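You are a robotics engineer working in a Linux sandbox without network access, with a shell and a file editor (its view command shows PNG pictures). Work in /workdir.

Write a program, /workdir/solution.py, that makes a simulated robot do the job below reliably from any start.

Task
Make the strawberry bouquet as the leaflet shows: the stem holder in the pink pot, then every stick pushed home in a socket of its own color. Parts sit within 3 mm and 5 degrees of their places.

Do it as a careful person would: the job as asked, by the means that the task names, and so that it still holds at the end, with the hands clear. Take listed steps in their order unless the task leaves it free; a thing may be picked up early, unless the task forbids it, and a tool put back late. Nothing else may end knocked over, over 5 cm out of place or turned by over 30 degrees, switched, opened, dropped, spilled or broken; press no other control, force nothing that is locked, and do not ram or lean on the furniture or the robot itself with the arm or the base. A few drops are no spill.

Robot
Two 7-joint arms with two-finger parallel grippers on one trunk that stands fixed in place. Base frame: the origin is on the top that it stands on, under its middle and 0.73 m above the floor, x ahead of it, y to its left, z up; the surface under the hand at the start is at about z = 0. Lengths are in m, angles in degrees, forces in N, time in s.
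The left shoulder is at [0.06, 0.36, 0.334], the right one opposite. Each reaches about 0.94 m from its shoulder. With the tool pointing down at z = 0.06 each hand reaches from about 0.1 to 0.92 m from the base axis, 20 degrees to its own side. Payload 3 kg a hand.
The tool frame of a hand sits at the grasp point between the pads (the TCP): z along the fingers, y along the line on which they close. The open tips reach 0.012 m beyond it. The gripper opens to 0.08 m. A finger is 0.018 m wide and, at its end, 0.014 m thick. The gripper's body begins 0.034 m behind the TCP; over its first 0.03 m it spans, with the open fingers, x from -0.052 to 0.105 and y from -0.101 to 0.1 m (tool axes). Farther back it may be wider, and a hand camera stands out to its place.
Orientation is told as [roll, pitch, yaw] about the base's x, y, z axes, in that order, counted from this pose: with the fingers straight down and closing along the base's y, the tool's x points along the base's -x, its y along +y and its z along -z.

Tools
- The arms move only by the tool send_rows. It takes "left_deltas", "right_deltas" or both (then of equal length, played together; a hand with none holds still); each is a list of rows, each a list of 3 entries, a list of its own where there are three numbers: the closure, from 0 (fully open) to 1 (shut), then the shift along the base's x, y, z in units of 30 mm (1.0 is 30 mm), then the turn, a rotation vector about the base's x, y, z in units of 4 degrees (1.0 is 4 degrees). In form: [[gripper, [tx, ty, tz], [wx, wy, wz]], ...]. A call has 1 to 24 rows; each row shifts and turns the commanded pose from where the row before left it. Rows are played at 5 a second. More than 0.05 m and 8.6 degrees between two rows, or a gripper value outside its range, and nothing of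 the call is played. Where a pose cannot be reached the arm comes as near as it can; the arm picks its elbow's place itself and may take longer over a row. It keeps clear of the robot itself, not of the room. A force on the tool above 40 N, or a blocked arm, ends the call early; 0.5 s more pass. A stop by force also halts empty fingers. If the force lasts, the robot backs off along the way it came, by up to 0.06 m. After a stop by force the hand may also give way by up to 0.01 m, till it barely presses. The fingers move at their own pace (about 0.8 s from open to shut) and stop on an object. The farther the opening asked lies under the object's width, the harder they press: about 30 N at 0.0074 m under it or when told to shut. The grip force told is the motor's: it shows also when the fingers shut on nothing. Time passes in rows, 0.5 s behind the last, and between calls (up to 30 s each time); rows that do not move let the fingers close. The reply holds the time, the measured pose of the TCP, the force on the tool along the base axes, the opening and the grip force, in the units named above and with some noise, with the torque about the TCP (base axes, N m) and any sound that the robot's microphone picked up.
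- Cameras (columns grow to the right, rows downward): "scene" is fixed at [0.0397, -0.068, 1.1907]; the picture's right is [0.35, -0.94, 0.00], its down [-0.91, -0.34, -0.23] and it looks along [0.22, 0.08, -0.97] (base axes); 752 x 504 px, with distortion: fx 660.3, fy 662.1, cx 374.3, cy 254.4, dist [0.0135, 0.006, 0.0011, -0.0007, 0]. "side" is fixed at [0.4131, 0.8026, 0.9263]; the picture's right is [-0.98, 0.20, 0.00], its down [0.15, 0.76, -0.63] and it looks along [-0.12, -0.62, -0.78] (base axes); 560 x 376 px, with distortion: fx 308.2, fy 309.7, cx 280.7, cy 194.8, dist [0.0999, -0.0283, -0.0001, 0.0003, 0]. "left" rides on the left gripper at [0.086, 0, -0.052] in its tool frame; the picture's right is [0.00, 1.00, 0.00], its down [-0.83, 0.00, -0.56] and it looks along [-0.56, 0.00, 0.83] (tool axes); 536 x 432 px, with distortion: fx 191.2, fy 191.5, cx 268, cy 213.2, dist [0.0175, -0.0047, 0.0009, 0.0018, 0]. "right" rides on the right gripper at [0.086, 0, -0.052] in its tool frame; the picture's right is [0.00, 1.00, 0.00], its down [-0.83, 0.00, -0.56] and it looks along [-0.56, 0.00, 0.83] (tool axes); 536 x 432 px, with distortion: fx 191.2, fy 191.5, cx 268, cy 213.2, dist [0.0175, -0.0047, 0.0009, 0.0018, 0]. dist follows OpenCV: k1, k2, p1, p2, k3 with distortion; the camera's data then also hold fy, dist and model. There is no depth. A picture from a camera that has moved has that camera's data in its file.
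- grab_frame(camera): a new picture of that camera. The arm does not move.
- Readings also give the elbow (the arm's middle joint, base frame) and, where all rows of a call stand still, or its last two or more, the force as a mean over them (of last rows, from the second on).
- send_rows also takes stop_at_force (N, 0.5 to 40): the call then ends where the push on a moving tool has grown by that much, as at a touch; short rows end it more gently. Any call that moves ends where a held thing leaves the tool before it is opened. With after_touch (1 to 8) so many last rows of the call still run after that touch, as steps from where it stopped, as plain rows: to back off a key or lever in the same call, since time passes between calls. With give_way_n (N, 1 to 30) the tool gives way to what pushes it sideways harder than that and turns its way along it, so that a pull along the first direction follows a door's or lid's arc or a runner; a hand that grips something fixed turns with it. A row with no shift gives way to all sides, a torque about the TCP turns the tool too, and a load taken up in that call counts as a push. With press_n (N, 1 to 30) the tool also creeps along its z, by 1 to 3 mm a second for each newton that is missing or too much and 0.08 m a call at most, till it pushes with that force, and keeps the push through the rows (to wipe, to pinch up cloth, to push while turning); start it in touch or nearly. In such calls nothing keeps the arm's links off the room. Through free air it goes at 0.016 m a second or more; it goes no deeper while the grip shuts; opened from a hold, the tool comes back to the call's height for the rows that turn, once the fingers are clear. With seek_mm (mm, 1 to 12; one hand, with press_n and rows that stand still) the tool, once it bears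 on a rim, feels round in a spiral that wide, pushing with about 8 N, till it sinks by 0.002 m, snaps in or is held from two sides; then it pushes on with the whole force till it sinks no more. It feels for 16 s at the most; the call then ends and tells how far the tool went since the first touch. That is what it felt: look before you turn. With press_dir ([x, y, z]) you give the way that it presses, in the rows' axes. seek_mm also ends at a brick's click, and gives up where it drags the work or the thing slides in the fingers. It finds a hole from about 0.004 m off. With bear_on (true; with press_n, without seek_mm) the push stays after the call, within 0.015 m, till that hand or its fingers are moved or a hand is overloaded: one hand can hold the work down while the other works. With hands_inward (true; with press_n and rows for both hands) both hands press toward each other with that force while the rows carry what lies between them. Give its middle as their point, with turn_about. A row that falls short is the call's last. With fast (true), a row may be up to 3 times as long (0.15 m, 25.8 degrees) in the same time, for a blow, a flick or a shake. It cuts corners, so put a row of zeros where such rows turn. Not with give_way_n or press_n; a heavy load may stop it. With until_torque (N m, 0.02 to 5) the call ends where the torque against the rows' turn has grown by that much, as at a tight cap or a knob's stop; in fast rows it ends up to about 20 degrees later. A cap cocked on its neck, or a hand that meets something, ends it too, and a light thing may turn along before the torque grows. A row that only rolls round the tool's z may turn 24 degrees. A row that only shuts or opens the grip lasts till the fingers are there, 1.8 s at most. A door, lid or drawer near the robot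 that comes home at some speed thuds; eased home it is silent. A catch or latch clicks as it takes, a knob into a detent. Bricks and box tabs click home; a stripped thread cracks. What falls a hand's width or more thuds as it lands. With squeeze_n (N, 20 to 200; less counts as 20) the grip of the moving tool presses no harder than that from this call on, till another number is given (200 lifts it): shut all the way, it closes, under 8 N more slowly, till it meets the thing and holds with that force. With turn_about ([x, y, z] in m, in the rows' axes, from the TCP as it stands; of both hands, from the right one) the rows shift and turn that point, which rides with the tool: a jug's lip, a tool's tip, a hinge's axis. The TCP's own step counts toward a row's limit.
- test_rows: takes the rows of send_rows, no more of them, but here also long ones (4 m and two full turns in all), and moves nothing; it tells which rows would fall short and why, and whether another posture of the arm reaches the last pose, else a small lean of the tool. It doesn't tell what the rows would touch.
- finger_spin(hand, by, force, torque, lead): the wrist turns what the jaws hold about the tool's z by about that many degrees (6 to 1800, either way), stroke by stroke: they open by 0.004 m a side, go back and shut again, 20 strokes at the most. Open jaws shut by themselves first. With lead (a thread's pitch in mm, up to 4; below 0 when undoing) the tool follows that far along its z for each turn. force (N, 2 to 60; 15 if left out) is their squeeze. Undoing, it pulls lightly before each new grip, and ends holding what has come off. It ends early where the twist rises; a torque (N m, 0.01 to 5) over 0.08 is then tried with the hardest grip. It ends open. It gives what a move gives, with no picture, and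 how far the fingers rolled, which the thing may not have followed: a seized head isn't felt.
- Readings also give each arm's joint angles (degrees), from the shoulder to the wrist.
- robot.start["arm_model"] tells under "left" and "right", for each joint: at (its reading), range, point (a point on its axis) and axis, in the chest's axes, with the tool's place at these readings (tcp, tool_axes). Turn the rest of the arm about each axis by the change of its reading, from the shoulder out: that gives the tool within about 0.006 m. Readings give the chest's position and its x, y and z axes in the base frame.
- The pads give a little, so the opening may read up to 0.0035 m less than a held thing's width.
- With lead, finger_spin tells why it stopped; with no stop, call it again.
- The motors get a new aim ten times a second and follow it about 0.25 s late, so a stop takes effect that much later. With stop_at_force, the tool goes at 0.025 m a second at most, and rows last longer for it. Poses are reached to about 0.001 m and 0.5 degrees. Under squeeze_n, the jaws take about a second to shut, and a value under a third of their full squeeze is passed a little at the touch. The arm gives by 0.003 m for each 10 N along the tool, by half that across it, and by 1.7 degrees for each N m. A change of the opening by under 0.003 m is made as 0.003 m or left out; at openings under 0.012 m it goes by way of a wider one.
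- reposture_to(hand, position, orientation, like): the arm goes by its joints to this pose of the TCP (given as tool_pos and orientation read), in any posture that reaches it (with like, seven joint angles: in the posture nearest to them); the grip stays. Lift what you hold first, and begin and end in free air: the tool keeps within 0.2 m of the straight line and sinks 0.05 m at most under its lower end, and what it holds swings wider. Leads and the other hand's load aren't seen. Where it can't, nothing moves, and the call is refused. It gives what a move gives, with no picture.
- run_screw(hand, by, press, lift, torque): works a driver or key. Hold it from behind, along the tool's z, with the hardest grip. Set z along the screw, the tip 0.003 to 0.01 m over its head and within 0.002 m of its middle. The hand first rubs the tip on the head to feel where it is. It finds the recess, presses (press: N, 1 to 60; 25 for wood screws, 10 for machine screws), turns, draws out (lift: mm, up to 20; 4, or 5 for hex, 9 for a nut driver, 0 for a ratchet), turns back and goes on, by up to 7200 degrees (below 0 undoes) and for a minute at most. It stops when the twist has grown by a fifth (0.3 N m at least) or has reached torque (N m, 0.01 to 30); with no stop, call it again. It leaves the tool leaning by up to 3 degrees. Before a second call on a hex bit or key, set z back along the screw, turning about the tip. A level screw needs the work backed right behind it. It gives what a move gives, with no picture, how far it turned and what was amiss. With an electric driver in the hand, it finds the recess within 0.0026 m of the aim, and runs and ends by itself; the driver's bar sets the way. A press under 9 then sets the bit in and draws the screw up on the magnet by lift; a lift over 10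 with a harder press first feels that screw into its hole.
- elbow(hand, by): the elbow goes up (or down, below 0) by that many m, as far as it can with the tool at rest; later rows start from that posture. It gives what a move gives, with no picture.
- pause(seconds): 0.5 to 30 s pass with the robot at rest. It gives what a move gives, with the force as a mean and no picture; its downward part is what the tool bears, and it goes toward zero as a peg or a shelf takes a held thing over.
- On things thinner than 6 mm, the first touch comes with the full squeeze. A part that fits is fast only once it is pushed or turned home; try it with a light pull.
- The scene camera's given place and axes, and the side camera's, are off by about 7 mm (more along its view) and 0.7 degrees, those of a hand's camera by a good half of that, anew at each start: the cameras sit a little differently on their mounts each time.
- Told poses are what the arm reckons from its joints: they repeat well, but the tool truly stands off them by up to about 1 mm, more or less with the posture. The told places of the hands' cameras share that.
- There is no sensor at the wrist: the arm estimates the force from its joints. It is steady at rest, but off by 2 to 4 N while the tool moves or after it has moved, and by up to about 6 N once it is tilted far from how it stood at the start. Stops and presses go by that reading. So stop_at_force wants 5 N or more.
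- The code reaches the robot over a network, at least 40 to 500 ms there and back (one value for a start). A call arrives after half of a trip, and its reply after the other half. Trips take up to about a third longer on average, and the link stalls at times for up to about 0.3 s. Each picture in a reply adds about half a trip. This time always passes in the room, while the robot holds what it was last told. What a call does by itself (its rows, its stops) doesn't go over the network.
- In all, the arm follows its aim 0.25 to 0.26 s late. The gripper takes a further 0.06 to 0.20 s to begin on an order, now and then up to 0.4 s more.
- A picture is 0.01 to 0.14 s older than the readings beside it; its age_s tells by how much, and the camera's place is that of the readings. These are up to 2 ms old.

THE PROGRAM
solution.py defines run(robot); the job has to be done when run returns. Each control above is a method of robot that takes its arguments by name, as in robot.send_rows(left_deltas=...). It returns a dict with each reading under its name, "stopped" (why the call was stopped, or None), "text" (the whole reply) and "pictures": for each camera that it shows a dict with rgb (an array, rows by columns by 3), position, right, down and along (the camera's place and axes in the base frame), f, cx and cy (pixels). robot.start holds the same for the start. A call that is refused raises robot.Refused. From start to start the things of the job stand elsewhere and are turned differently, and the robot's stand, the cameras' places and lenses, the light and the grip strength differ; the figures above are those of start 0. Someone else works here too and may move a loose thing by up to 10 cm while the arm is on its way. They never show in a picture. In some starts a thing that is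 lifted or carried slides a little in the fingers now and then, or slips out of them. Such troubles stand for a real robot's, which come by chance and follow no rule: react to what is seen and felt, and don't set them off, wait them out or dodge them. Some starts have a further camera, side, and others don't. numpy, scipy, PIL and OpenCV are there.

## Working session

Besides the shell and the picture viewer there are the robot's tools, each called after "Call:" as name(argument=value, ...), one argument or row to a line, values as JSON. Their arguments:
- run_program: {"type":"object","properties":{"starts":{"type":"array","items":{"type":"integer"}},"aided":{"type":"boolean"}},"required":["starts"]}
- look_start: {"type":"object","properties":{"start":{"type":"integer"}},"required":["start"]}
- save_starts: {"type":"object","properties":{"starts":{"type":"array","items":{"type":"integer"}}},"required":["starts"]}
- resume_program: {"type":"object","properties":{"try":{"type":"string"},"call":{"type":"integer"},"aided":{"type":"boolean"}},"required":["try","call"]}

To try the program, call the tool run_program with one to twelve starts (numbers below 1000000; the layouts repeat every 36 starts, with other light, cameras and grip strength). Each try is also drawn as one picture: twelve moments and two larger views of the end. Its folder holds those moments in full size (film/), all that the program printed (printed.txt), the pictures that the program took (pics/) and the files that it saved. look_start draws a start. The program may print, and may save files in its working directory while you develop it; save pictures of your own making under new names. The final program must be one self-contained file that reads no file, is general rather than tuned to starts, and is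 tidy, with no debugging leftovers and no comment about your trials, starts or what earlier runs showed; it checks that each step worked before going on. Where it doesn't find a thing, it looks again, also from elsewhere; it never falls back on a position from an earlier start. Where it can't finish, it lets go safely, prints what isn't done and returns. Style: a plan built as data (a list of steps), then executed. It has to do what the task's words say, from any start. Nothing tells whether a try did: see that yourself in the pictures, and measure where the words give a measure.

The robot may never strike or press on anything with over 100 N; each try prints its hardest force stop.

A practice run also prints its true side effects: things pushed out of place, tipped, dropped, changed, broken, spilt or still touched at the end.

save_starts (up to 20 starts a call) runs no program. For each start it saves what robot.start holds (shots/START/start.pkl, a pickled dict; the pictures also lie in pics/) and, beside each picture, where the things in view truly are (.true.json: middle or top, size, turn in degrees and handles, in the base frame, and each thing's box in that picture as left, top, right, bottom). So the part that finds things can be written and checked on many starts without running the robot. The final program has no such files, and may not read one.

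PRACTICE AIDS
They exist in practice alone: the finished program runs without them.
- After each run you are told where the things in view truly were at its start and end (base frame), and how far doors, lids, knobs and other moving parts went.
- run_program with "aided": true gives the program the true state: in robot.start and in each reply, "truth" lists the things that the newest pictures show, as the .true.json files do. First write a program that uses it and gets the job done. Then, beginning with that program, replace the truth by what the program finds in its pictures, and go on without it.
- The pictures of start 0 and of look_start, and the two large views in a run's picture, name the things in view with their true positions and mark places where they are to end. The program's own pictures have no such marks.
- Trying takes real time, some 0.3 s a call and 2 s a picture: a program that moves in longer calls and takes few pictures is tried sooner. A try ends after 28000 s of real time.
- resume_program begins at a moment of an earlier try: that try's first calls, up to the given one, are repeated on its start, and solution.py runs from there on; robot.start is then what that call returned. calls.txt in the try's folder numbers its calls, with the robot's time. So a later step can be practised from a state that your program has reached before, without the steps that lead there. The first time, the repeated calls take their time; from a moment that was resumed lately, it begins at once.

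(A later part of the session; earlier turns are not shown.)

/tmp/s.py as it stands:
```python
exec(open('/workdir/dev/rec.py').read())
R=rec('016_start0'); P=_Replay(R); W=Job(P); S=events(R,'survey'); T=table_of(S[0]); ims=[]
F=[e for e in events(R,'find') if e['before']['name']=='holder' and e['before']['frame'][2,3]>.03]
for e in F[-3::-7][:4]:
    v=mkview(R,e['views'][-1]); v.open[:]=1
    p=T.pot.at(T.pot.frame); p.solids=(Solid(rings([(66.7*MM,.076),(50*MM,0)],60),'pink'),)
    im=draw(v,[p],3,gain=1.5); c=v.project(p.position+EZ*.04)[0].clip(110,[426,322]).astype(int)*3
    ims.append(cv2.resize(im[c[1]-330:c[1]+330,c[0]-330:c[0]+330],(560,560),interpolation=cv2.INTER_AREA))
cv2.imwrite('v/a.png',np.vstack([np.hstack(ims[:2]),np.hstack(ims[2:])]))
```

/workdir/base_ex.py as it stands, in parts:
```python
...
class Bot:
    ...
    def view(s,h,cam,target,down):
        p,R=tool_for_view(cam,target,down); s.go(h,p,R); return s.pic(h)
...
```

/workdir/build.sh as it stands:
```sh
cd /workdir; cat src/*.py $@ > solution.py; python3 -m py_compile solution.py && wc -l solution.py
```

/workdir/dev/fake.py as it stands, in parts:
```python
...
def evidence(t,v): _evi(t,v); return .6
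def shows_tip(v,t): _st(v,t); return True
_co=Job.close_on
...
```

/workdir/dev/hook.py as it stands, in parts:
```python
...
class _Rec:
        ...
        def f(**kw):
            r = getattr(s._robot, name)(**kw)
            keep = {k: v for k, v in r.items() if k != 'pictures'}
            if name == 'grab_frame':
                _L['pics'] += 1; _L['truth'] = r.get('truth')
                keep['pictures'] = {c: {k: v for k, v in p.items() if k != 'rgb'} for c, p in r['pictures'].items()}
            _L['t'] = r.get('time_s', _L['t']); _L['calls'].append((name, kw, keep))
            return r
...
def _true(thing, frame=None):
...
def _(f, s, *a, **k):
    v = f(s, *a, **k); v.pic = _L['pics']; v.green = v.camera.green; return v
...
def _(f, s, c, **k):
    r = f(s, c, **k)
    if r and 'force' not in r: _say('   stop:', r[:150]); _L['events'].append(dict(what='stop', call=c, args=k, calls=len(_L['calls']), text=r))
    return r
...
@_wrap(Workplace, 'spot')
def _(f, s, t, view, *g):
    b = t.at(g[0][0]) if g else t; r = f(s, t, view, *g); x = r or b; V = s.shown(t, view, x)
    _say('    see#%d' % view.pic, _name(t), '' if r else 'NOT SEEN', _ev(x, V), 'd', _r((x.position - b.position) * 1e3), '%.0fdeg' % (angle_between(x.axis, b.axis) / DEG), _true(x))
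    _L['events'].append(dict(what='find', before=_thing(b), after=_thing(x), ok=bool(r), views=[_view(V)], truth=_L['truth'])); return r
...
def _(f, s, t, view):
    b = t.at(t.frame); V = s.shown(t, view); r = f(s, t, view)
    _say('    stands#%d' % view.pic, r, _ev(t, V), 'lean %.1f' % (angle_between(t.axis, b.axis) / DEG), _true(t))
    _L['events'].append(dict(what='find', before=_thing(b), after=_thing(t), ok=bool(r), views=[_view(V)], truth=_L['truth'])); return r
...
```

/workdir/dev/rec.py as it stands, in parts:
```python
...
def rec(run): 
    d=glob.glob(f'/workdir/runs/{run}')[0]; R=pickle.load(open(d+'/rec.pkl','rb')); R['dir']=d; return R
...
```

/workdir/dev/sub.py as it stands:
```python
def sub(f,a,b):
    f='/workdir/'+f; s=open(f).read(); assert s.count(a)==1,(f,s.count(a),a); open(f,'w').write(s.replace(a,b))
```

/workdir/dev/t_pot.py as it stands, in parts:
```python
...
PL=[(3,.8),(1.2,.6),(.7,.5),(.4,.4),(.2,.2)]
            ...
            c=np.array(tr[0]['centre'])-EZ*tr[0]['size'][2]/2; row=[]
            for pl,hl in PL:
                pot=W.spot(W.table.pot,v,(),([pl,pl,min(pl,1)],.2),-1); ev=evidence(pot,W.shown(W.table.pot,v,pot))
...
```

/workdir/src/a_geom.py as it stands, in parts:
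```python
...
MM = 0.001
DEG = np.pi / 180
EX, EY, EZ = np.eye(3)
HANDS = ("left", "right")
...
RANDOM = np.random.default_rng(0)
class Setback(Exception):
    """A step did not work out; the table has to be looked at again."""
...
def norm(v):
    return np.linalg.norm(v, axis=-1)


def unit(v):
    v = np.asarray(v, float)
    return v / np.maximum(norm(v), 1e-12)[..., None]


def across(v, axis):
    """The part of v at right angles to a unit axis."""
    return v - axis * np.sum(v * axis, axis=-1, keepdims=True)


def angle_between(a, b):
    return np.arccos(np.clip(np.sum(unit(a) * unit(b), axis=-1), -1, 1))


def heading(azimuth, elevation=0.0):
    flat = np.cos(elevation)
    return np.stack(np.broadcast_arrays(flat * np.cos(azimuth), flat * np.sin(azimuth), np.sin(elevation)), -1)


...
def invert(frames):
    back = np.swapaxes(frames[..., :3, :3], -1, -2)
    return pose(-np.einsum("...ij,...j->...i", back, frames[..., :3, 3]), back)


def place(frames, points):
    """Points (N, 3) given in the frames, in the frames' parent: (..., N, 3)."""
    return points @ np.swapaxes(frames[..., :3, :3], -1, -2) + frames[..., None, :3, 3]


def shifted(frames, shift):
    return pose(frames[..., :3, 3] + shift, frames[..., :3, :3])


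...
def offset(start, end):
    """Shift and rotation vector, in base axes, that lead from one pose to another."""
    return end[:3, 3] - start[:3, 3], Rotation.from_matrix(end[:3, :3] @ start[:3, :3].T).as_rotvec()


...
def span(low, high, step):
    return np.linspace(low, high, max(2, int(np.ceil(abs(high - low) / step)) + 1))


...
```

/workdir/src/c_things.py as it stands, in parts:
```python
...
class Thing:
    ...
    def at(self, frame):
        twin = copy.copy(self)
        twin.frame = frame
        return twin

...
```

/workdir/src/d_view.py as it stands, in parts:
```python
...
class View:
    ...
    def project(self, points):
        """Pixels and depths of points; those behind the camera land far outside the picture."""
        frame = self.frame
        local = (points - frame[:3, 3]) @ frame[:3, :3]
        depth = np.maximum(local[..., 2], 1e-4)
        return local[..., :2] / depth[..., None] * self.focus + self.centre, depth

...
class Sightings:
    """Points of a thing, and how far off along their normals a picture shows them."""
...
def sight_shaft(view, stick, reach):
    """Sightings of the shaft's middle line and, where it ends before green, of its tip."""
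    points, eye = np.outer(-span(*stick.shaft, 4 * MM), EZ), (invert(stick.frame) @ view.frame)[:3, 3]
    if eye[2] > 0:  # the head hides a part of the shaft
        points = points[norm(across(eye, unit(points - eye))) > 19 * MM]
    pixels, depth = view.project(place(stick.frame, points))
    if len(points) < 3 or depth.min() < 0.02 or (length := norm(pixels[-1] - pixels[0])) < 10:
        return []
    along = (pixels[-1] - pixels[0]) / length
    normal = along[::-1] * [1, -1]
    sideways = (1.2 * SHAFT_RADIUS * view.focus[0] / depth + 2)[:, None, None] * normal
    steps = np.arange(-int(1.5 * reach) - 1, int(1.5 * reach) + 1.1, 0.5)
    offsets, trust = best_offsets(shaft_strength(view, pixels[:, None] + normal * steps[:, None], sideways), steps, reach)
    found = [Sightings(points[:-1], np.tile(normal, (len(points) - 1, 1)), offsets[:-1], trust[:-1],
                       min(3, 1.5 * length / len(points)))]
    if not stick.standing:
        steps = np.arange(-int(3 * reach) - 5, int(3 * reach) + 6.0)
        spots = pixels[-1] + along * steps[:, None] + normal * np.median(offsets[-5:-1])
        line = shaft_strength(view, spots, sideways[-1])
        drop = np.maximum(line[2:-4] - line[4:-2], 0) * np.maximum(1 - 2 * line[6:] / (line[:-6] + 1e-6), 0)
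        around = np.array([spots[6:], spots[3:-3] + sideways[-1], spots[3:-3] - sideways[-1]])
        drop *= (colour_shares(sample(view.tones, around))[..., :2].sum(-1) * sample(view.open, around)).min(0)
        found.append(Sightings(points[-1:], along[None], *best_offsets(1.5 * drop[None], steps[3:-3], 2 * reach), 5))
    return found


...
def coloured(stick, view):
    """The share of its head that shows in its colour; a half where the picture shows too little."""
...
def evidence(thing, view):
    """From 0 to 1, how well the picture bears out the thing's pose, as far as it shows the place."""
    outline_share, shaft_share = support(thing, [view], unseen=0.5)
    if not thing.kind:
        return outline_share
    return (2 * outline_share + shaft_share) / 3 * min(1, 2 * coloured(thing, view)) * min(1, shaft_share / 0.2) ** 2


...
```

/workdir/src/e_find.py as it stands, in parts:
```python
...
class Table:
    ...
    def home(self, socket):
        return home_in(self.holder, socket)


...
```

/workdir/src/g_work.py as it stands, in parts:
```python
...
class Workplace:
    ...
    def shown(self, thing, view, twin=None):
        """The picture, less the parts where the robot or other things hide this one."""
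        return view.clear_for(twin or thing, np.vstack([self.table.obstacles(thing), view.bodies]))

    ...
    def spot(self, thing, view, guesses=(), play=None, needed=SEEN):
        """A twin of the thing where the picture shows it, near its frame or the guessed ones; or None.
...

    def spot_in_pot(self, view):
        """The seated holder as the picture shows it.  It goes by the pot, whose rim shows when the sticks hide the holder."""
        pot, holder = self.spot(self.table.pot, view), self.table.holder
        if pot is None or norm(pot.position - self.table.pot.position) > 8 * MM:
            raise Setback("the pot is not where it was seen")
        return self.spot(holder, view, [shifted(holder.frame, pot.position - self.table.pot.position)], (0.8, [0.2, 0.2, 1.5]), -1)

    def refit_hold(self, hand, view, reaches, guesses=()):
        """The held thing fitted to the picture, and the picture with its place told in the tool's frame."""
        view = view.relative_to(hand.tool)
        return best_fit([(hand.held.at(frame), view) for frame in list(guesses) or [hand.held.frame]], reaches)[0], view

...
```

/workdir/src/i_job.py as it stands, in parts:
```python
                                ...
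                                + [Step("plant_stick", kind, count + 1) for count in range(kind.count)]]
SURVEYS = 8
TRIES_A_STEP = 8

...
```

View /workdir/v/a.png

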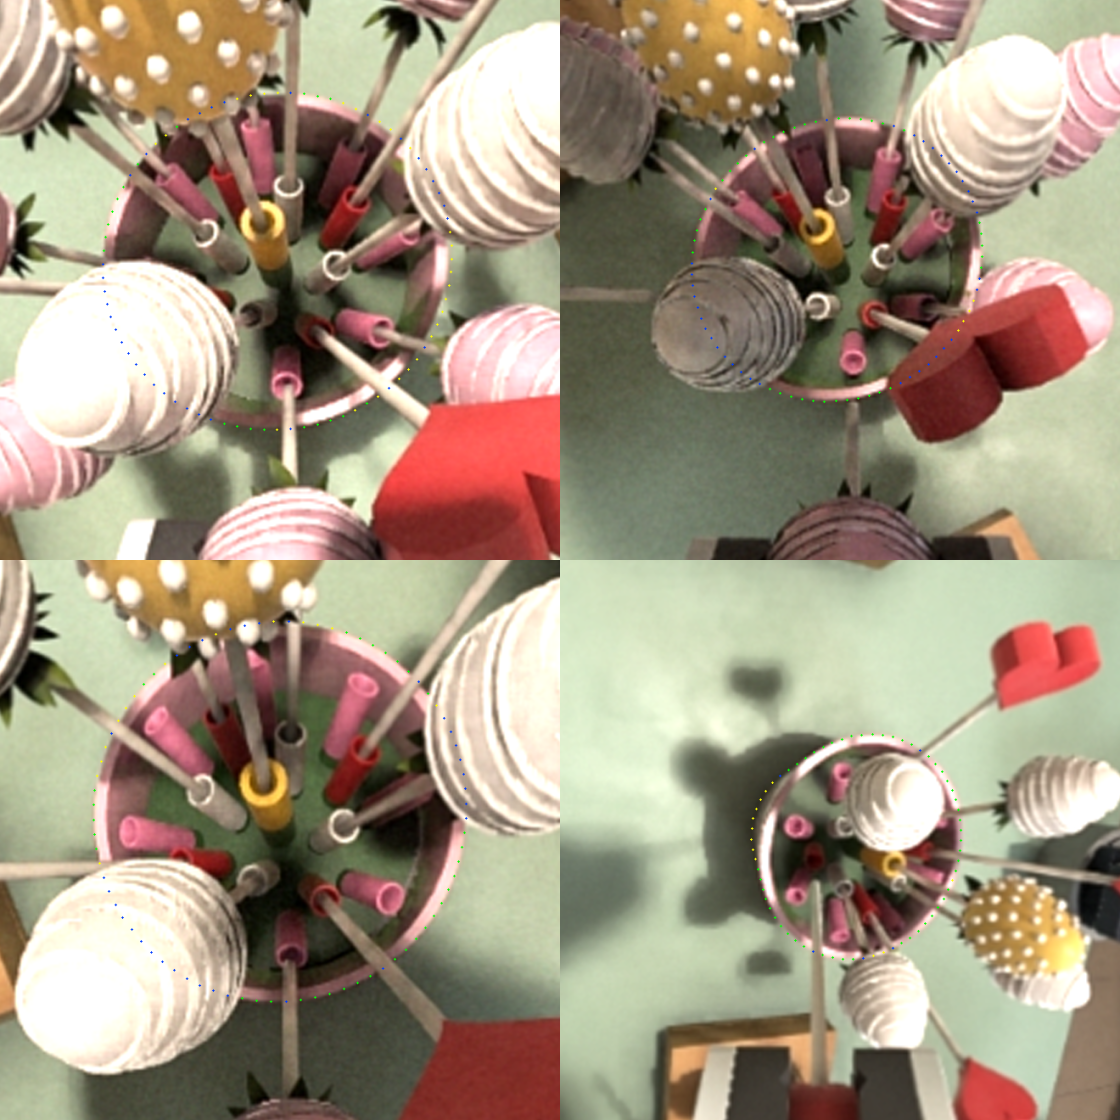

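```bash
cd /workdir && python3 - <<'EOF'
s=open('/workdir/dev/t_pot.py').read()
a=s.index("            for pl,hl in PL:")
s=s[:a]+'''            for d in (0,.004,.015,.04,.09):
                g=shifted(W.table.pot.frame,d*heading(RANDOM.uniform(0,7)))
                pot=W.spot(W.table.pot,v,[g],(1,.2),-1); ev=evidence(pot,W.shown(W.table.pot,v,pot))
                row.append([ev,norm(pot.position-g[:3,3])*1e3,norm((pot.position-c)[:2])*1e3])
            out.append(row)
    o=np.array(out); print(run)
    for i in range(5): print('  ev',np.percentile(o[:,i,0],[0,5,50,80,95,100]).round(2),'moved',np.percentile(o[:,i,1],[50,100]).round(1),'err',np.percentile(o[:,i,2],[50,90,100]).round(1))
'''
open('/tmp/s.py','w').write(s)
EOF
python3 /tmp/s.py 016_start0 016_start3 016_start6
```

```text
016_start0
  ev [0.57 0.61 0.74 0.78 0.84 0.88] moved [0.6 1.9] err [1.3 2.  2.5]
  ev [0.53 0.56 0.69 0.76 0.84 0.9 ] moved [2.9 4.4] err [1.6 2.8 3.7]
  ev [0.06 0.11 0.21 0.3  0.42 0.79] moved [ 6.1 13.6] err [ 8.7 13.7 16.3]
  ev [0.04 0.05 0.08 0.12 0.16 0.47] moved [0.2 0.7] err [39.6 41.2 41.6]
  ev [0.03 0.03 0.06 0.11 0.25 0.5 ] moved [0.  0.6] err [89.9 91.1 91.5]
016_start3
  ev [0.17 0.3  0.67 0.75 0.88 0.92] moved [0.8 1.7] err [1.1 1.6 2.4]
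  ev [0.2  0.25 0.61 0.73 0.85 0.9 ] moved [2.6 4.3] err [2.2 4.  5.3]
  ev [0.07 0.08 0.18 0.3  0.59 0.72] moved [ 2.  13.4] err [13.8 15.8 16.5]
  ev [0.05 0.06 0.08 0.12 0.2  0.22] moved [0.2 2. ] err [40.  41.1 41.4]
  ev [0.03 0.03 0.05 0.12 0.5  0.5 ] moved [0.1 1.6] err [90.2 91.4 91.7]
016_start6
  ev [0.38 0.57 0.79 0.82 0.86 0.87] moved [0.7 1.5] err [1.3 2.  2.7]
  ev [0.31 0.48 0.75 0.79 0.84 0.88] moved [3.4 4.3] err [1.6 2.6 5.8]
  ev [0.09 0.12 0.22 0.33 0.63 0.69] moved [ 7.4 13.5] err [ 8.2 13.5 15.2]
  ev [0.04 0.05 0.09 0.11 0.14 0.15] moved [0.2 1.3] err [39.7 41.3 41.6]
  ev [0.03 0.03 0.05 0.1  0.14 0.33] moved [0.  1.5] err [90.1 91.  91.6]
```

```bash
cd /workdir && python3 - <<'EOF'
exec(open('dev/sub.py').read())
s=open('src/g_work.py').read()
a=s.index('    def spot_in_pot'); b=s.index('    def refit_hold')
s=s[:a]+'''    def spot_in_pot(self, view):
        """The seated holder as the picture shows it, going by the pot's rim, which the sticks hide least."""
        pot, holder = self.table.pot, self.table.holder
        seen = self.spot(pot, view, needed=0.2)
        if seen is None or norm(seen.position - pot.position) > 8 * MM:
            raise Setback("the pot is not where it was seen")
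        shift = self.spot(pot, view, play=(1, 0.2), needed=-1).position - pot.position
        return self.spot(holder, view, [shifted(holder.frame, shift)], (0.5, [0.2, 0.2, 1.2]), needed=-1)

'''+s[b:]
open('src/g_work.py','w').write(s)
sub('src/i_job.py','SURVEYS = 8\nTRIES_A_STEP = 8','SURVEYS = 12\nTRIES_A_STEP = 15')
sub('dev/hook.py','''def _(f, s, t, view, *g):
    b = t.at(g[0][0]) if g else t; r = f(s, t, view, *g);''','''def _(f, s, t, view, *g, **k):
    if 'play' in k: return f(s, t, view, *g, **k)
    b = t.at(g[0][0]) if g else t; r = f(s, t, view, *g, **k);''')
sub('dev/hook.py',"""'lean %.1f' % (angle_between(t.axis, b.axis) / DEG), _true(t))""","""'lean %.1f' % (angle_between(t.axis, b.axis) / DEG), 'roll %.1f' % ((offset(s.table.home(t.socket), t.frame)[1] @ t.axis / DEG + 90) % 180 - 90) if t.kind.flat else '', _true(t))""")
sub('dev/fake.py','def shows_tip','_col=coloured\ndef coloured(t,v): _col(t,v); return .8\ndef shows_tip')
EOF
bash build.sh dev/hook.py; time bash dev/par.sh dev/fake.py 1 4 2>&1 | tail
```

```text
2415 solution.py

t 407 cpu 46 calls 533 pics 126

t 487 cpu 50 calls 632 pics 145
real	0m51.035s
user	1m36.159s
sys	0m0.820s
```

Call:
run_program(
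  starts=[37,38,40,41],
  aided=true,
)

```text
start 37: the program ran to its end; ended at 1510 s after 824 calls; force stops 0; side effects: none; picture: runs/017_start37/film.png
truly, at the start (base frame, m): pink pot middle [0.256, -0.033, 0.038], turned 61.0 degrees; stem holder middle [0.452, 0.095, 0.028], turned -87.0 degrees; gold strawberry skewer middle [0.329, -0.288, 0.077], turned 121.0 degrees; white strawberry skewer middle [0.329, -0.178, 0.026], turned 161.0 degrees; white strawberry skewer middle [0.2, -0.252, 0.022], turned 11.0 degrees; white strawberry skewer middle [0.272, -0.351, 0.077], turned -60.0 degrees; white strawberry skewer middle [0.226, -0.165, 0.022], turned -51.0 degrees; pink strawberry skewer middle [0.27, 0.33, 0.063], turned -114.0 degrees; pink strawberry skewer middle [0.272, 0.271, 0.063], turned -98.0 degrees; pink strawberry skewer middle [0.27, 0.211, 0.063], turned 148.0 degrees; pink strawberry skewer middle [0.236, 0.103, 0.021], turned 90.0 degrees; pink strawberry skewer middle [0.33, 0.331, 0.063], turned 131.0 degrees; pink strawberry skewer middle [0.489, 0.296, 0.023], turned -11.0 degrees; pink strawberry skewer middle [0.33, 0.211, 0.063], turned -84.0 degrees; pink strawberry skewer middle [0.36, 0.1, 0.023], turned -54.0 degrees; chocolate heart pick middle [0.331, -0.348, 0.084], turned 92.0 degrees
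truly, at the end (base frame, m): pink pot middle [0.256, -0.033, 0.038], turned 61.0 degrees; stem holder middle [0.255, -0.033, 0.078], turned -45.0 degrees; gold strawberry skewer middle [0.253, -0.034, 0.15], turned -69.0 degrees; white strawberry skewer middle [0.254, -0.075, 0.124], turned -38.0 degrees; white strawberry skewer middle [0.255, 0.008, 0.124], turned 83.0 degrees; white strawberry skewer middle [0.213, -0.033, 0.124], turned -116.0 degrees; white strawberry skewer middle [0.296, -0.034, 0.124], turned 54.0 degrees; pink strawberry skewer middle [0.319, -0.007, 0.106], turned -23.0 degrees; pink strawberry skewer middle [0.19, -0.06, 0.106], turned 157.0 degrees; pink strawberry skewer middle [0.19, -0.006, 0.106], turned 87.0 degrees; pink strawberry skewer middle [0.227, -0.098, 0.106], turned -2.0 degrees; pink strawberry skewer middle [0.319, -0.061, 0.106], turned 133.0 degrees; pink strawberry skewer middle [0.281, 0.031, 0.106], turned -29.0 degrees; pink strawberry skewer middle [0.228, 0.032, 0.106], turned -92.0 degrees; pink strawberry skewer middle [0.281, -0.098, 0.106], turned -8.0 degrees; chocolate heart pick middle [0.297, 0.008, 0.129], turned 138.0 degrees
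gers.
Setback: the stick in the right hand cannot be made out.
Another way is needed: the stick has slid in the fingers.
Another way is needed: the right hand has no clear way.
Another way is needed: the right hand was held up: refused: it found no way there; nothing moved.
Another way is needed: the right hand was held up: refused: it found no way there; nothing moved.
Setback: the right hand was held up: stopped (right hand): the held thing left the tool; the commanded pose is
Another way is needed: the stick has turned in the fingers.
Setback: the stick in the right hand cannot be made out.
t 1510 cpu 133 calls 819 pics 221

start 38: the program ran to its end; ended at 1700 s after 1153 calls; force stops 0; side effects: none; picture: runs/017_start38/film.png
truly, at the start (base frame, m): pink pot middle [0.286, -0.135, 0.038], turned -77.0 degrees; stem holder middle [0.443, 0.029, 0.028], turned -100.0 degrees; gold strawberry skewer middle [0.329, -0.39, 0.077], turned 121.0 degrees; white strawberry skewer middle [0.201, -0.353, 0.022], turned 20.0 degrees; white strawberry skewer middle [0.306, -0.259, 0.022], turned 144.0 degrees; white strawberry skewer middle [0.272, -0.451, 0.077], turned -60.0 degrees; white strawberry skewer middle [0.36, -0.279, 0.022], turned 134.0 degrees; pink strawberry skewer middle [0.468, 0.35, 0.012], turned -57.0 degrees; pink strawberry skewer middle [0.27, 0.169, 0.063], turned -98.0 degrees; pink strawberry skewer middle [0.244, 0.071, 0.056], turned 86.0 degrees; pink strawberry skewer middle [0.389, 0.083, 0.012], turned -3.0 degrees; pink strawberry skewer middle [0.408, 0.281, 0.026], turned -79.0 degrees; pink strawberry skewer middle [0.381, 0.166, 0.019], turned -175.0 degrees; pink strawberry skewer middle [0.27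, -0.002, 0.019], turned 64.0 degrees; pink strawberry skewer middle [0.33, 0.05, 0.063], turned -115.0 degrees; chocolate heart pick middle [0.331, -0.448, 0.084], turned 92.0 degrees
truly, at the end (base frame, m): pink pot middle [0.286, -0.135, 0.038], turned -77.0 degrees; stem holder middle [0.286, -0.135, 0.078], turned -180.0 degrees; gold strawberry skewer middle [0.289, -0.135, 0.15], turned 31.0 degrees; white strawberry skewer middle [0.257, -0.165, 0.124], turned 64.0 degrees; white strawberry skewer middle [0.257, -0.106, 0.124], turned 152.0 degrees; white strawberry skewer middle [0.316, -0.164, 0.124], turned -93.0 degrees; white strawberry skewer middle [0.315, -0.106, 0.124], turned 57.0 degrees; pink strawberry skewer middle [0.468, 0.35, 0.012], turned -57.0 degrees; pink strawberry skewer middle [0.428, 0.412, 0.02], turned 154.0 degrees; pink strawberry skewer middle [0.244, 0.071, 0.056], turned 86.0 degrees; pink strawberry skewer middle [0.389, 0.083, 0.012], turned -3.0 degrees; pink strawberry skewer middle [0.408, 0.281, 0.026], turned -79.0 degrees; pink strawberry skewer middle [0.313, 0.358, 0.023], turned 132.0 degrees; pink strawberry skewer middle [0.27, -0.002, 0.019], turned 64.0 degrees; pink strawberry skewer middle [0.221, -0.109, 0.106], turned 20.0 degrees; chocolate heart pick middle [0.227, -0.135, 0.129], turned -91.0 degrees
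ht hand cannot be made out.
Setback: the stick in the right hand cannot be made out.
Setback: the stick in the right hand cannot be made out.
Setback: the stick in the right hand cannot be made out.
Setback: the stick in the right hand cannot be made out.
Setback: the stick in the right hand cannot be made out.
Setback: the stick in the right hand cannot be made out.
Setback: the stick in the right hand cannot be made out.
Setback: the stick in the right hand cannot be made out.
Setback: the stick in the right hand cannot be made out.
Not done: 7 of the sockets for a pink strawberry are empty.
t 1700 cpu 182 calls 1153 pics 353

start 40: the program ran to its end; ended at 1168 s after 765 calls; force stops 1, the hardest at 40 N; side effects: none; picture: runs/017_start40/film.png
truly, at the start (base frame, m): pink pot middle [0.334, -0.039, 0.038], turned -96.0 degrees; stem holder middle [0.449, 0.11, 0.028], turned -90.0 degrees; gold strawberry skewer middle [0.158, -0.108, 0.02], turned -107.0 degrees; white strawberry skewer middle [0.332, -0.118, 0.029], turned 12.0 degrees; white strawberry skewer middle [0.252, -0.285, 0.061], turned 120.0 degrees; white strawberry skewer middle [0.272, -0.351, 0.077], turned -60.0 degrees; white strawberry skewer middle [0.37, -0.156, 0.022], turned -75.0 degrees; pink strawberry skewer middle [0.261, 0.338, 0.063], turned -112.0 degrees; pink strawberry skewer middle [0.265, 0.28, 0.063], turned -96.0 degrees; pink strawberry skewer middle [0.267, 0.218, 0.063], turned 149.0 degrees; pink strawberry skewer middle [0.157, 0.018, 0.023], turned -83.0 degrees; pink strawberry skewer middle [0.353, 0.374, 0.023], turned -131.0 degrees; pink strawberry skewer middle [0.374, 0.242, 0.02], turned -6.0 degrees; pink strawberry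 skewer middle [0.325, 0.222, 0.063], turned -82.0 degrees; pink strawberry skewer middle [0.315, 0.109, 0.026], turned -96.0 degrees; chocolate heart pick middle [0.331, -0.348, 0.084], turned 92.0 degrees
truly, at the end (base frame, m): pink pot middle [0.334, -0.039, 0.038], turned -96.0 degrees; stem holder middle [0.333, -0.038, 0.078], turned 119.0 degrees; gold strawberry skewer middle [0.335, -0.038, 0.15], turned 172.0 degrees; white strawberry skewer middle [0.507, 0.788, 0.021], turned 169.0 degrees; white strawberry skewer middle [0.322, -0.078, 0.124], turned 94.0 degrees; white strawberry skewer middle [0.294, -0.026, 0.124], turned -79.0 degrees; white strawberry skewer middle [0.373, -0.05, 0.124], turned 151.0 degrees; pink strawberry skewer middle [0.261, 0.338, 0.063], turned -112.0 degrees; pink strawberry skewer middle [0.265, 0.28, 0.063], turned -96.0 degrees; pink strawberry skewer middle [0.267, 0.218, 0.063], turned 149.0 degrees; pink strawberry skewer middle [0.157, 0.018, 0.023], turned -83.0 degrees; pink strawberry skewer middle [0.353, 0.374, 0.023], turned -131.0 degrees; pink strawberry skewer middle [0.374, 0.242, 0.02], turned -6.0 degrees; pink strawberry skewer middle [0.325, 0.222, 0.063], turned -82.0 degrees; pink strawberry skewer middle [0.315, 0.109, 0.026], turned -96.0 degrees; chocolate heart pick middle [0.331, -0.348, 0.084], turned 92.0 degrees
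.
Setback: a thing is not where it was seen.
Setback: the next thing is not in sight.
Setback: a thing is not where it was seen.
Setback: the left hand did not get hold.
Setback: a thing is not where it was seen.
Setback: a thing is not where it was seen.
Setback: the next thing is out of reach.
Setback: the left hand did not get hold.
Setback: the next thing is out of reach.
Setback: the left hand did not get hold.
Not done: 1 of the sockets for a white strawberry are empty.
Not done: 4 of the sockets for a chocolate heart are empty.
Not done: 8 of the sockets for a pink strawberry are empty.
t 1168 cpu 134 calls 765 pics 225

start 41: the program ran to its end; ended at 1070 s after 738 calls; force stops 0; side effects: none; picture: runs/017_start41/film.png
truly, at the start (base frame, m): pink pot middle [0.322, -0.152, 0.038], turned -4.0 degrees; stem holder middle [0.445, 0.068, 0.028], turned 1.0 degrees; gold strawberry skewer middle [0.329, -0.389, 0.077], turned 121.0 degrees; white strawberry skewer middle [0.261, -0.29, 0.044], turned -120.0 degrees; white strawberry skewer middle [0.227, -0.363, 0.022], turned -150.0 degrees; white strawberry skewer middle [0.27, -0.449, 0.077], turned -60.0 degrees; white strawberry skewer middle [0.329, -0.328, 0.077], turned 124.0 degrees; pink strawberry skewer middle [0.255, 0.238, 0.063], turned -112.0 degrees; pink strawberry skewer middle [0.259, 0.18, 0.063], turned -96.0 degrees; pink strawberry skewer middle [0.259, 0.119, 0.063], turned 149.0 degrees; pink strawberry skewer middle [0.26, 0.057, 0.063], turned -4.0 degrees; pink strawberry skewer middle [0.317, 0.239, 0.063], turned 133.0 degrees; pink strawberry skewer middle [0.543, 0.271, 0.023], turned 173.0 degrees; pink strawberry skewer middle [0.27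, -0.034, 0.023], turned -112.0 degrees; pink strawberry skewer middle [0.481, 0.198, 0.026], turned 139.0 degrees; chocolate heart pick middle [0.333, -0.229, 0.006], turned -80.0 degrees
truly, at the end (base frame, m): pink pot middle [0.322, -0.152, 0.038], turned -4.0 degrees; stem holder middle [0.321, -0.152, 0.078], turned 38.0 degrees; gold strawberry skewer middle [0.323, -0.152, 0.15], turned -89.0 degrees; white strawberry skewer middle [0.362, -0.157, 0.124], turned 12.0 degrees; white strawberry skewer middle [0.225, -0.358, 0.022], turned -153.0 degrees; white strawberry skewer middle [0.315, -0.193, 0.124], turned -94.0 degrees; white strawberry skewer middle [0.28, -0.147, 0.124], turned 177.0 degrees; pink strawberry skewer middle [0.255, 0.238, 0.063], turned -112.0 degrees; pink strawberry skewer middle [0.259, 0.18, 0.063], turned -96.0 degrees; pink strawberry skewer middle [0.259, 0.119, 0.063], turned 149.0 degrees; pink strawberry skewer middle [0.26, 0.057, 0.063], turned -4.0 degrees; pink strawberry skewer middle [0.317, 0.239, 0.063], turned 133.0 degrees; pink strawberry skewer middle [0.543, 0.271, 0.023], turned 173.0 degrees; pink strawberry skewer middle [0.27, -0.034, 0.023], turned -112.0 degrees; pink strawberry skewer middle [0.481, 0.198, 0.026], turned 139.0 degrees; chocolate heart pick middle [0.333, -0.229, 0.006], turned -80.0 degrees
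 load.
Another way is needed: the stick has slid in the fingers.
Another way is needed: the stick has slid in the fingers.
Another way is needed: the stick has slid in the fingers.
Another way is needed: the stick has slid in the fingers.
Another way is needed: the stick has slid in the fingers.
Setback: the left hand did not get hold.
Setback: the left hand did not get hold.
Setback: the left hand did not get hold.
Not done: 1 of the sockets for a white strawberry are empty.
Not done: 4 of the sockets for a chocolate heart are empty.
Not done: 8 of the sockets for a pink strawberry are empty.
t 1070 cpu 137 calls 738 pics 231
```

```bash
cd /workdir && cat dev/sb.py && grep -nE "^(Setback|Another)|SURVEY" runs/017_start38/log.txt | cut -c1-90 | head -40; python3 - <<'EOF'
L=open('/workdir/runs/017_start38/log.txt').read().splitlines()
i=[k for k,l in enumerate(L) if 'cannot be made' in l]
for k in (i[0],i[-1]): print('\n'.join(l[:150] for l in L[k-7:k+1])); print()
EOF
```

```text
# lines around setbacks: python3 dev/sb.py run [n]
import sys,re
L=open(f'/workdir/runs/{sys.argv[1]}/log.txt').read().splitlines(); n=int(sys.argv[2]) if len(sys.argv)>2 else 3; lo=int(sys.argv[3]) if len(sys.argv)>3 else 0; keep=set()
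for i,l in enumerate(L):
    if l[:1].isalpha():
        keep|=set(range(max(0,i-n),i+1))
        j=max([k for k in range(i) if re.search('PICK|INSERT|TAKE|SET DOWN',L[k])],default=0); keep.add(j)
    if 'SURVEY' in l: keep.add(i)
t=0
for i in sorted(keep):
    if L[i][:1].isdigit(): t=int(L[i].split()[0])
    if t>=lo and 'stop: refused' not in L[i]: print(re.sub(r' +',' ',L[i]).replace('Another way is needed','DETOUR').replace('Setback','SETBACK')[:135])
1:45 SURVEY pics 1-14 sticks 17 loose 10 planted 0 seated False
7:127 SURVEY pics 17-30 sticks 17 loose 10 planted 0 seated False
60:Another way is needed: the stick has slid in the fingers.
64:Another way is needed: the stick has slid in the fingers.
68:Another way is needed: the stick has slid in the fingers.
72:Another way is needed: the stick has slid in the fingers.
76:Another way is needed: the stick has slid in the fingers.
80:Another way is needed: the stick has slid in the fingers.
84:Another way is needed: the stick has slid in the fingers.
88:Another way is needed: the stick has slid in the fingers.
92:Another way is needed: the stick has slid in the fingers.
96:Another way is needed: the stick has slid in the fingers.
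100:Another way is needed: the stick has slid in the fingers.
104:Another way is needed: the stick has slid in the fingers.
108:Another way is needed: the stick has slid in the fingers.
112:Another way is needed: the stick has slid in the fingers.
116:Another way is needed: the stick has slid in the fingers.
120:Another way is needed: the stick has slid in the fingers.
124:Another way is needed: the stick has slid in the fingers.
128:Another way is needed: the stick has slid in the fingers.
132:Another way is needed: the stick has slid in the fingers.
136:Another way is needed: the stick has slid in the fingers.
140:Another way is needed: the stick has slid in the fingers.
144:Another way is needed: the stick has slid in the fingers.
162:Setback: a thing is not where it was seen.
163:559 SURVEY pics 100-113 sticks 16 loose 8 planted 3 seated True
170:Another way is needed: the stick has slid in the fingers.
185:Setback: the left hand did not get hold.
186:681 SURVEY pics 123-136 sticks 17 loose 8 planted 4 seated True
287:Setback: the stick in the right hand cannot be made out.
288:1052 SURVEY pics 177-190 sticks 16 loose 6 planted 10 seated True
293:Setback: the stick in the right hand cannot be made out.
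294:1122 SURVEY pics 195-208 sticks 16 loose 6 planted 10 seated True
299:Setback: the stick in the right hand cannot be made out.
300:1195 SURVEY pics 213-226 sticks 16 loose 6 planted 10 seated True
305:Setback: the stick in the right hand cannot be made out.
306:1263 SURVEY pics 231-244 sticks 16 loose 6 planted 10 seated True
311:Setback: the stick in the right hand cannot be made out.
312:1331 SURVEY pics 249-262 sticks 16 loose 6 planted 10 seated True
317:Setback: the stick in the right hand cannot be made out.
971   PICK right pink [.269,.169,.092] set [0,-30,30,0,4,0,8] cost 0.6 exit 1 call 623
979     see#172 pink  ev 0.35 [.27,.5,.5] d [0.4,-0.3,0.1] 0deg err [0.8,0.4,0.5] tilt 1
984     shut 32.0 of 35.0
992     hold#173 was 0.31 ev 0.67 [.76,.5,.77] at [1.5,-0.2,4.7] tip [-40.4,-2.3,79.3] err [-1.4,-1.1,-1.1] tilt -1 dtip [1.4,-2.0,1.6] 
993     hold#174 was 0.34 ev 0.63 [.69,.5,.82] at [1.4,-0.3,4.6] tip [-41.6,-1.8,78.7] err [-1.0,-0.3,-0.1] tilt 0 dtip [0.3,-1.5,0.9] 
995     hold#175 was 0.35 ev 0.64 [.71,.5,.78] at [1.3,-0.2,4.4] tip [-41.7,-1.3,78.6] err [-1.2,-0.5,-0.9] tilt 0 dtip [0.2,-1.0,0.8] 
996     hold#176 was 0.33 ev 0.64 [.72,.5,.73] at [1.4,-0.1,4.5] tip [-40.4,-1.7,79.3] err [-1.0,0.3,-0.3] tilt -1 dtip [1.4,-1.3,1.6] 
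Setback: the stick in the right hand cannot be made out.

1547     hold#320 was 0.51 ev 0.63 [.69,.5,.78] at [1.4,0.0,3.9] tip [-42.2,0.5,77.7] err [0.7,-0.1,-0.2] tilt 3 dtip [-0.4,0.8,-0.1] 
Setback: the stick in the right hand cannot be made out.
1599 SURVEY pics 321-334 sticks 16 loose 6 planted 10 seated True
1607     hold#335 was 0.58 ev 0.63 [.7,.5,.79] at [1.2,0.2,3.4] tip [-41.1,-1.9,77.9] err [1.2,-2.1,0.8] tilt 4 dtip [0.7,-1.6,0.2] 
1609     hold#336 was 0.59 ev 0.65 [.72,.5,.82] at [1.2,0.2,3.4] tip [-40.6,-1.7,78.1] err [0.8,-1.2,0.7] tilt 3 dtip [1.2,-1.4,0.4] 
1611     hold#337 was 0.59 ev 0.65 [.73,.5,.83] at [1.1,0.1,3.4] tip [-41.0,-1.7,78.0] err [1.2,-2.2,1.2] tilt 2 dtip [0.8,-1.4,0.3] 
1613     hold#338 was 0.57 ev 0.60 [.64,.5,.83] at [1.0,0.3,3.6] tip [-42.7,-1.6,77.3] err [2.1,-0.9,1.3] tilt 3 dtip [-0.8,-1.3,-0.4] 
Setback: the stick in the right hand cannot be made out.
```

```bash
cd /workdir && python3 - <<'EOF'
exec(open('dev/sub.py').read())
sub('src/d_view.py','''    points, eye = np.outer(-span(*stick.shaft, 4 * MM), EZ), (invert(stick.frame) @ view.frame)[:3, 3]
    if eye[2] > 0:  # the head hides a part of the shaft
        points = points[norm(across(eye, unit(points - eye))) > 19 * MM]
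    pixels, depth = view.project(place(stick.frame, points))
    if len(points) < 3 or depth.min() < 0.02 or (length := norm(pixels[-1] - pixels[0])) < 10:
        return []
''','''    points, eye = np.outer(-span(*stick.shaft, 4 * MM), EZ), (invert(stick.frame) @ view.frame)[:3, 3]
    pixels, depth = view.project(place(stick.frame, points))
    length = norm(pixels[-1] - pixels[0])
    if depth.min() < 0.02 or length < 10:
        return []
''')
sub('src/d_view.py','''    found = [Sightings(points[:-1], np.tile(normal, (len(points) - 1, 1)), offsets[:-1], trust[:-1],
                       min(3, 1.5 * length / len(points)))]
''','''    bare = np.nonzero((eye[2] < 0) | (norm(across(eye, unit(points[:-1] - eye))) > 18 * MM))[0]  # not behind the head
    found = [Sightings(points[bare], np.tile(normal, (len(bare), 1)), offsets[bare], trust[bare],
                       min(3, 1.5 * length / len(points)))]
''')
EOF
sed -n '54,68p;141,170p' runs/017_start38/log.txt | cut -c1-150
```

```text
344     see#48 white  ev 0.46 [.44,.5,.66] d [1.0,0.3,0.3] 0deg err [0.9,0.8,-1.1] tilt -0
344   TAKE left white [.489,-.133,.36] set [0,-30,180,0,4,0,8] cost 1.4 exit None call 197
350     shut 32.8 of 35.0
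362     hold#49 was 0.33 ev 0.53 [.4,.8,.85] at [1.1,0.3,2.9] tip [-52.8,1.6,103.4] err [-1.0,0.4,0.1] tilt 1 dtip [3.7,0.8,0.8] TIP
362   INSERT left 2 cost 0.1 call 206
364     hold#50 was 0.57 ev 0.57 [.64,.45,.85] dtip [14.7,0.5,7.6] TIP
Another way is needed: the stick has slid in the fingers.
366     hold#51 was 0.38 ev 0.53 [.4,.79,.84] at [1.6,0.1,2.9] tip [-52.6,0.7,103.1] err [-0.9,0.4,-0.2] tilt 0 dtip [0.2,-0.9,-0.2] TIP
366   INSERT left 2 cost 0.1 call 211
368     hold#52 was 0.68 ev 0.57 [.62,.48,.84] dtip [14.0,0.9,7.3] TIP
Another way is needed: the stick has slid in the fingers.
370     hold#53 was 0.50 ev 0.53 [.44,.72,.85] at [1.6,0.1,2.6] tip [-52.7,1.1,102.8] err [0.2,0.7,0.2] tilt 0 dtip [-0.1,0.3,-0.4] TIP
370   INSERT left 2 cost 0.1 call 216
372     hold#54 was 0.68 ev 0.56 [.63,.42,.85] dtip [13.7,0.2,7.4] TIP
Another way is needed: the stick has slid in the fingers.
452     hold#91 was 0.53 ev 0.57 [.44,.81,.86] at [2.5,0.1,2.5] tip [-51.9,1.1,102.7] err [-0.4,0.7,1.2] tilt 1 dtip [0.0,0.3,0.0] TIP
452   INSERT left 2 cost 0.1 call 311
453     hold#92 was 0.72 ev 0.52 [.54,.47,.83] dtip [13.6,0.6,7.4] TIP
Another way is needed: the stick has slid in the fingers.
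456     hold#93 was 0.54 ev 0.55 [.44,.76,.82] at [2.3,0.6,2.3] tip [-51.3,1.0,102.9] err [-1.6,0.7,1.1] tilt 0 dtip [0.6,-0.2,0.2] TIP
456   INSERT left 2 cost 0.2 call 316
457     hold#94 was 0.60 ev 0.70 [.71,.69,.82] dtip [-0.8,0.0,-0.3] 
457     see#94 pot  ev 0.32 [] d [0.4,-0.6,-0.6] 0deg err [0.7,-0.8,-0.6]
457     see#94 holder  ev 0.55 [] d [-0.5,0.4,0.0] 0deg err [0.0,0.0,-1.0]
460     hold#95 was 0.62 ev 0.65 [.67,.61,.84] dtip [9.5,0.3,5.5] TIP
460     see#95 pot  ev 0.39 [] d [1.8,-1.1,-0.2] 0deg err [2.1,-1.3,-0.2]
460     see#95 holder  ev 0.58 [] d [-0.9,0.8,0.0] 0deg err [0.0,0.4,-0.9]
460     off [0.1,-0.3,4.3] ang 0.1
463     touch short 8.9
468     stands#96 True ev 0.53 [.54,.5,.77] lean 2.5  err [0.4,1.0,-0.2] tilt -1
468   PICK left white [.343,-.24,.016] set [51,-108,25,-10,5,-2,8] cost 7.1 exit 1 call 325
480     see#97 white  ev 0.80 [.76,.87,.8] d [0.6,0.1,-0.2] 0deg err [0.7,-0.3,0.9] tilt -0
483     see#98 white  ev 0.81 [.79,.86,.82] d [0.1,0.0,0.1] 0deg err [0.9,-0.4,0.7] tilt -1
486     shut 3.0 of 4.0
501     see#99 white NOT SEEN ev 0.22 [.08,.5,.77] d [0.0,0.0,0.0] 0deg err [-0.3,0.2,1.1] tilt -1
501   TAKE right white [.495,-.162,.398] set [0,10,240,0,4,0,8] cost 1.0 exit None call 342
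Setback: a thing is not where it was seen.
559 SURVEY pics 100-113 sticks 16 loose 8 planted 3 seated True
576     see#114 white  ev 0.55 [.57,.5,.78] d [1.1,-1.2,-0.5] 1deg err [1.8,-1.2,0.9] tilt -1
576   TAKE right white [.462,-.037,.388] set [0,-10,165,0,4,0,8] cost 1.1 exit None call 391
581     shut 31.2 of 35.0
592     hold#115 was 0.06 ev 0.65 [.59,.76,.77] at [0.2,-0.9,3.3] tip [-18.1,-1.9,115.8] err [-1.0,1.1,1.7] tilt 0 dtip [-1.1,-3.8,0.5] TIP
592   INSERT right 2 cost 0.1 call 399
597     hold#116 was 0.54 ev 0.65 [.6,.76,.61] dtip [-3.3,0.2,0.0] 
Another way is needed: the stick has slid in the fingers.
```

```bash
cd /workdir && sed -n '179,186p' runs/017_start38/log.txt | cut -c1-130; echo; python3 dev/sb.py 017_start41 3 | grep -v "hold#\|slid in\|INSERT" | head -70
```

```text
603     off [0.0,0.1,4.6] ang 0.2
607     touch short 7.3
611     stands#120 True ev 0.62 [.68,.5,.74] lean 2.6  err [-0.3,0.1,0.6] tilt -1
611   PICK left white [.197,-.395,.016] set [109,97,-145,14,2,-1,9] cost 10.4 exit 1 call 414
625     see#121 white  ev 0.67 [.58,.85,.5] d [0.0,0.3,0.4] 1deg err [0.1,-0.3,0.5] tilt -1
626     see#122 white  ev 0.64 [.52,.88,.5] d [-0.2,0.0,-0.2] 0deg err [0.0,-0.3,0.3] tilt -1
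Setback: the left hand did not get hold.
681 SURVEY pics 123-136 sticks 17 loose 8 planted 4 seated True

50 SURVEY pics 1-14 sticks 17 loose 6 planted 0 seated False
50 PICK left holder [.446,.068,.0] set [0,0,0,0,0,0,0] cost 0.1 exit 1 call 39
62 see#15 holder ev 0.69 [] d [-0.5,0.5,1.8] 0deg err [0.8,0.4,1.3]
66 shut 13.5 of 16.0
SETBACK: the left hand has lost its load.
115 SURVEY pics 16-29 sticks 17 loose 6 planted 0 seated False
149 see#32 holder ev 0.53 [] d [0.4,-0.6,4.7] 0deg err [1.1,-0.8,3.7]
149 PICK right gold [.329,-.39,.12] set [0,30,270,0,4,0,5] cost 3.6 exit 1 call 98
156 see#33 gold NOT SEEN ev 0.35 [.4,.26,.5] d [0.0,0.0,0.0] 0deg err [1.0,-0.8,0.2] tilt 0
SETBACK: a thing is not where it was seen.
203 SURVEY pics 34-47 sticks 17 loose 6 planted 0 seated True
252 PICK left red [.399,-.217,.004] set [33,94,144,-3,3,0,5] cost 4.2 exit 2 call 165
260 see#54 red ev 0.40 [.47,.26,.87] d [0.3,1.4,0.1] 1deg true ?
263 see#55 red ev 0.59 [.7,.36,.65] d [0.9,1.0,-0.2] 2deg true ?
SETBACK: the left hand did not get hold.
321 SURVEY pics 56-69 sticks 17 loose 6 planted 1 seated True
365 PICK right white [.27,-.448,.12] set [0,-30,90,0,4,0,8] cost 0.9 exit 1 call 240
SETBACK: the stick in the right hand cannot be made out.
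441 SURVEY pics 82-95 sticks 16 loose 6 planted 2 seated True
SETBACK: the stick in the right hand cannot be made out.
506 SURVEY pics 100-113 sticks 16 loose 6 planted 2 seated True
SETBACK: the stick in the right hand cannot be made out.
573 SURVEY pics 118-131 sticks 16 loose 6 planted 2 seated True
SETBACK: the stick in the right hand cannot be made out.
635 SURVEY pics 136-149 sticks 16 loose 6 planted 2 seated True
SETBACK: the stick in the right hand cannot be made out.
SETBACK: the right hand has lost its load.
719 SURVEY pics 161-174 sticks 17 loose 7 planted 2 seated True
872 PICK left white [.224,-.322,.016] set [0,97,139,-65,6,0,8] cost 9.4 exit 1 call 607
889 see#198 white ev 0.63 [.54,.82,.66] d [-0.3,-0.2,0.1] 1deg err [-0.4,-0.6,1.7] tilt 0
892 see#199 white ev 0.57 [.46,.79,.57] d [-0.7,0.3,-0.5] 0deg err [-0.9,-0.3,1.2] tilt -0
SETBACK: the left hand did not get hold.
955 SURVEY pics 200-213 sticks 17 loose 5 planted 4 seated True
955 PICK left white [.225,-.319,.016] set [0,-102,-38,-62,5,1,8] cost 9.6 exit 1 call 666
970 see#214 white ev 0.82 [.78,.89,.74] d [-0.7,-0.1,0.3] 0deg err [0.8,-1.2,1.6] tilt -1
972 see#215 white ev 0.81 [.79,.85,.75] d [0.0,-0.1,0.4] 0deg err [0.8,-1.3,1.9] tilt -1
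SETBACK: the left hand did not get hold.
1033 SURVEY pics 216-229 sticks 17 loose 5 planted 4 seated True
1033 PICK left white [.224,-.32,.016] set [0,104,145,-61,7,-1,7] cost 14.1 exit 1 call 720
1052 see#230 white ev 0.65 [.55,.85,.54] d [-1.0,0.4,0.4] 0deg err [-0.2,-1.0,1.6] tilt -0
1054 see#231 white ev 0.37 [.26,.6,.49] d [-2.2,0.6,0.1] 1deg err [-1.6,-0.4,1.4] tilt -1
SETBACK: the left hand did not get hold.
Not done: 1 of the sockets for a white strawberry are empty.
Not done: 4 of the sockets for a chocolate heart are empty.
Not done: 8 of the sockets for a pink strawberry are empty.
```

```bash
cd /workdir && cat > dev/hold.py <<'EOF'
# openings after each closing that failed
exec(open('/workdir/dev/rec.py').read())
for run in sys.argv[1:]:
    R=rec(run); C=R['calls']
    for i,(c,kw,rep) in enumerate(C):
        for h in HANDS:
            r=kw.get(h+'_deltas')
            if r and len(r)==1 and r[0][0]==1 and not any(r[0][1]) and C[i+1][0]=='send_rows' and C[i+1][1].get(h+'_deltas',[[1]])[0][0]<1:
                print(run,i,'t',rep['time_s'],h,'squeeze',kw.get('squeeze_n'),'open',rep[h+'_opening'],'grip',rep[h+'_grip_force'],'F',rep[h+'_force'],'z',rep[h+'_tool_pos'][2],rep['stopped'])
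EOF
python3 dev/hold.py 017_start38 017_start41 017_start40 017_start37; sed -n '1,8p' runs/017_start41/log.txt | cut -c1-200; grep -n "stop:" runs/017_start41/log.txt | cut -c1-200
```

```text
017_start38 424 t 628.4 left squeeze 200 open 0.0 grip 31.6 F [-1.4, -0.6, -0.4] z 0.1011 None
017_start41 173 t 266.4 left squeeze 200 open 0.0 grip 25.8 F [0.6, 0.6, -0.1] z 0.0229 None
017_start41 619 t 895.3 left squeeze 20 open 0.0465 grip 17.1 F [0.7, 0.1, 0.6] z 0.021 None
017_start41 674 t 976.5 left squeeze 20 open 0.0 grip 0.2 F [0.7, 0.2, 0.9] z 0.0758 None
017_start41 730 t 1058.0 left squeeze 20 open 0.0456 grip 20.5 F [0.0, -0.6, 0.5] z 0.0208 None
017_start40 499 t 796.1 left squeeze 20 open 0.0 grip 15.3 F [-2.1, 0.0, -1.5] z 0.1063 None
017_start40 673 t 1036.8 left squeeze 20 open 0.0 grip 15.0 F [-0.8, 0.8, 2.5] z 0.1101 None
017_start40 761 t 1160.8 left squeeze 20 open 0.0 grip 17.9 F [0.1, 0.3, -0.7] z 0.1096 None
017_start37 43 t 72.0 left squeeze 200 open 0.0 grip 25.8 F [-0.8, -0.4, 2.4] z 0.0485 None
50 SURVEY pics 1-14 sticks 17 loose 6 planted 0 seated False
50   PICK left holder [.446,.068,.0] set [0,0,0,0,0,0,0] cost 0.1 exit 1 call 39
62     see#15 holder  ev 0.69 [] d [-0.5,0.5,1.8] 0deg err [0.8,0.4,1.3]
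66     shut 13.5 of 16.0
Setback: the left hand has lost its load.
115 SURVEY pics 16-29 sticks 17 loose 6 planted 0 seated False
115   PICK right holder [.448,.069,.0] set [0,0,0,0,0,0,0] cost 0.1 exit 1 call 84
126     see#30 holder  ev 0.62 [] d [0.1,-1.0,1.3] 0deg err [0.9,-0.8,0.8]
```

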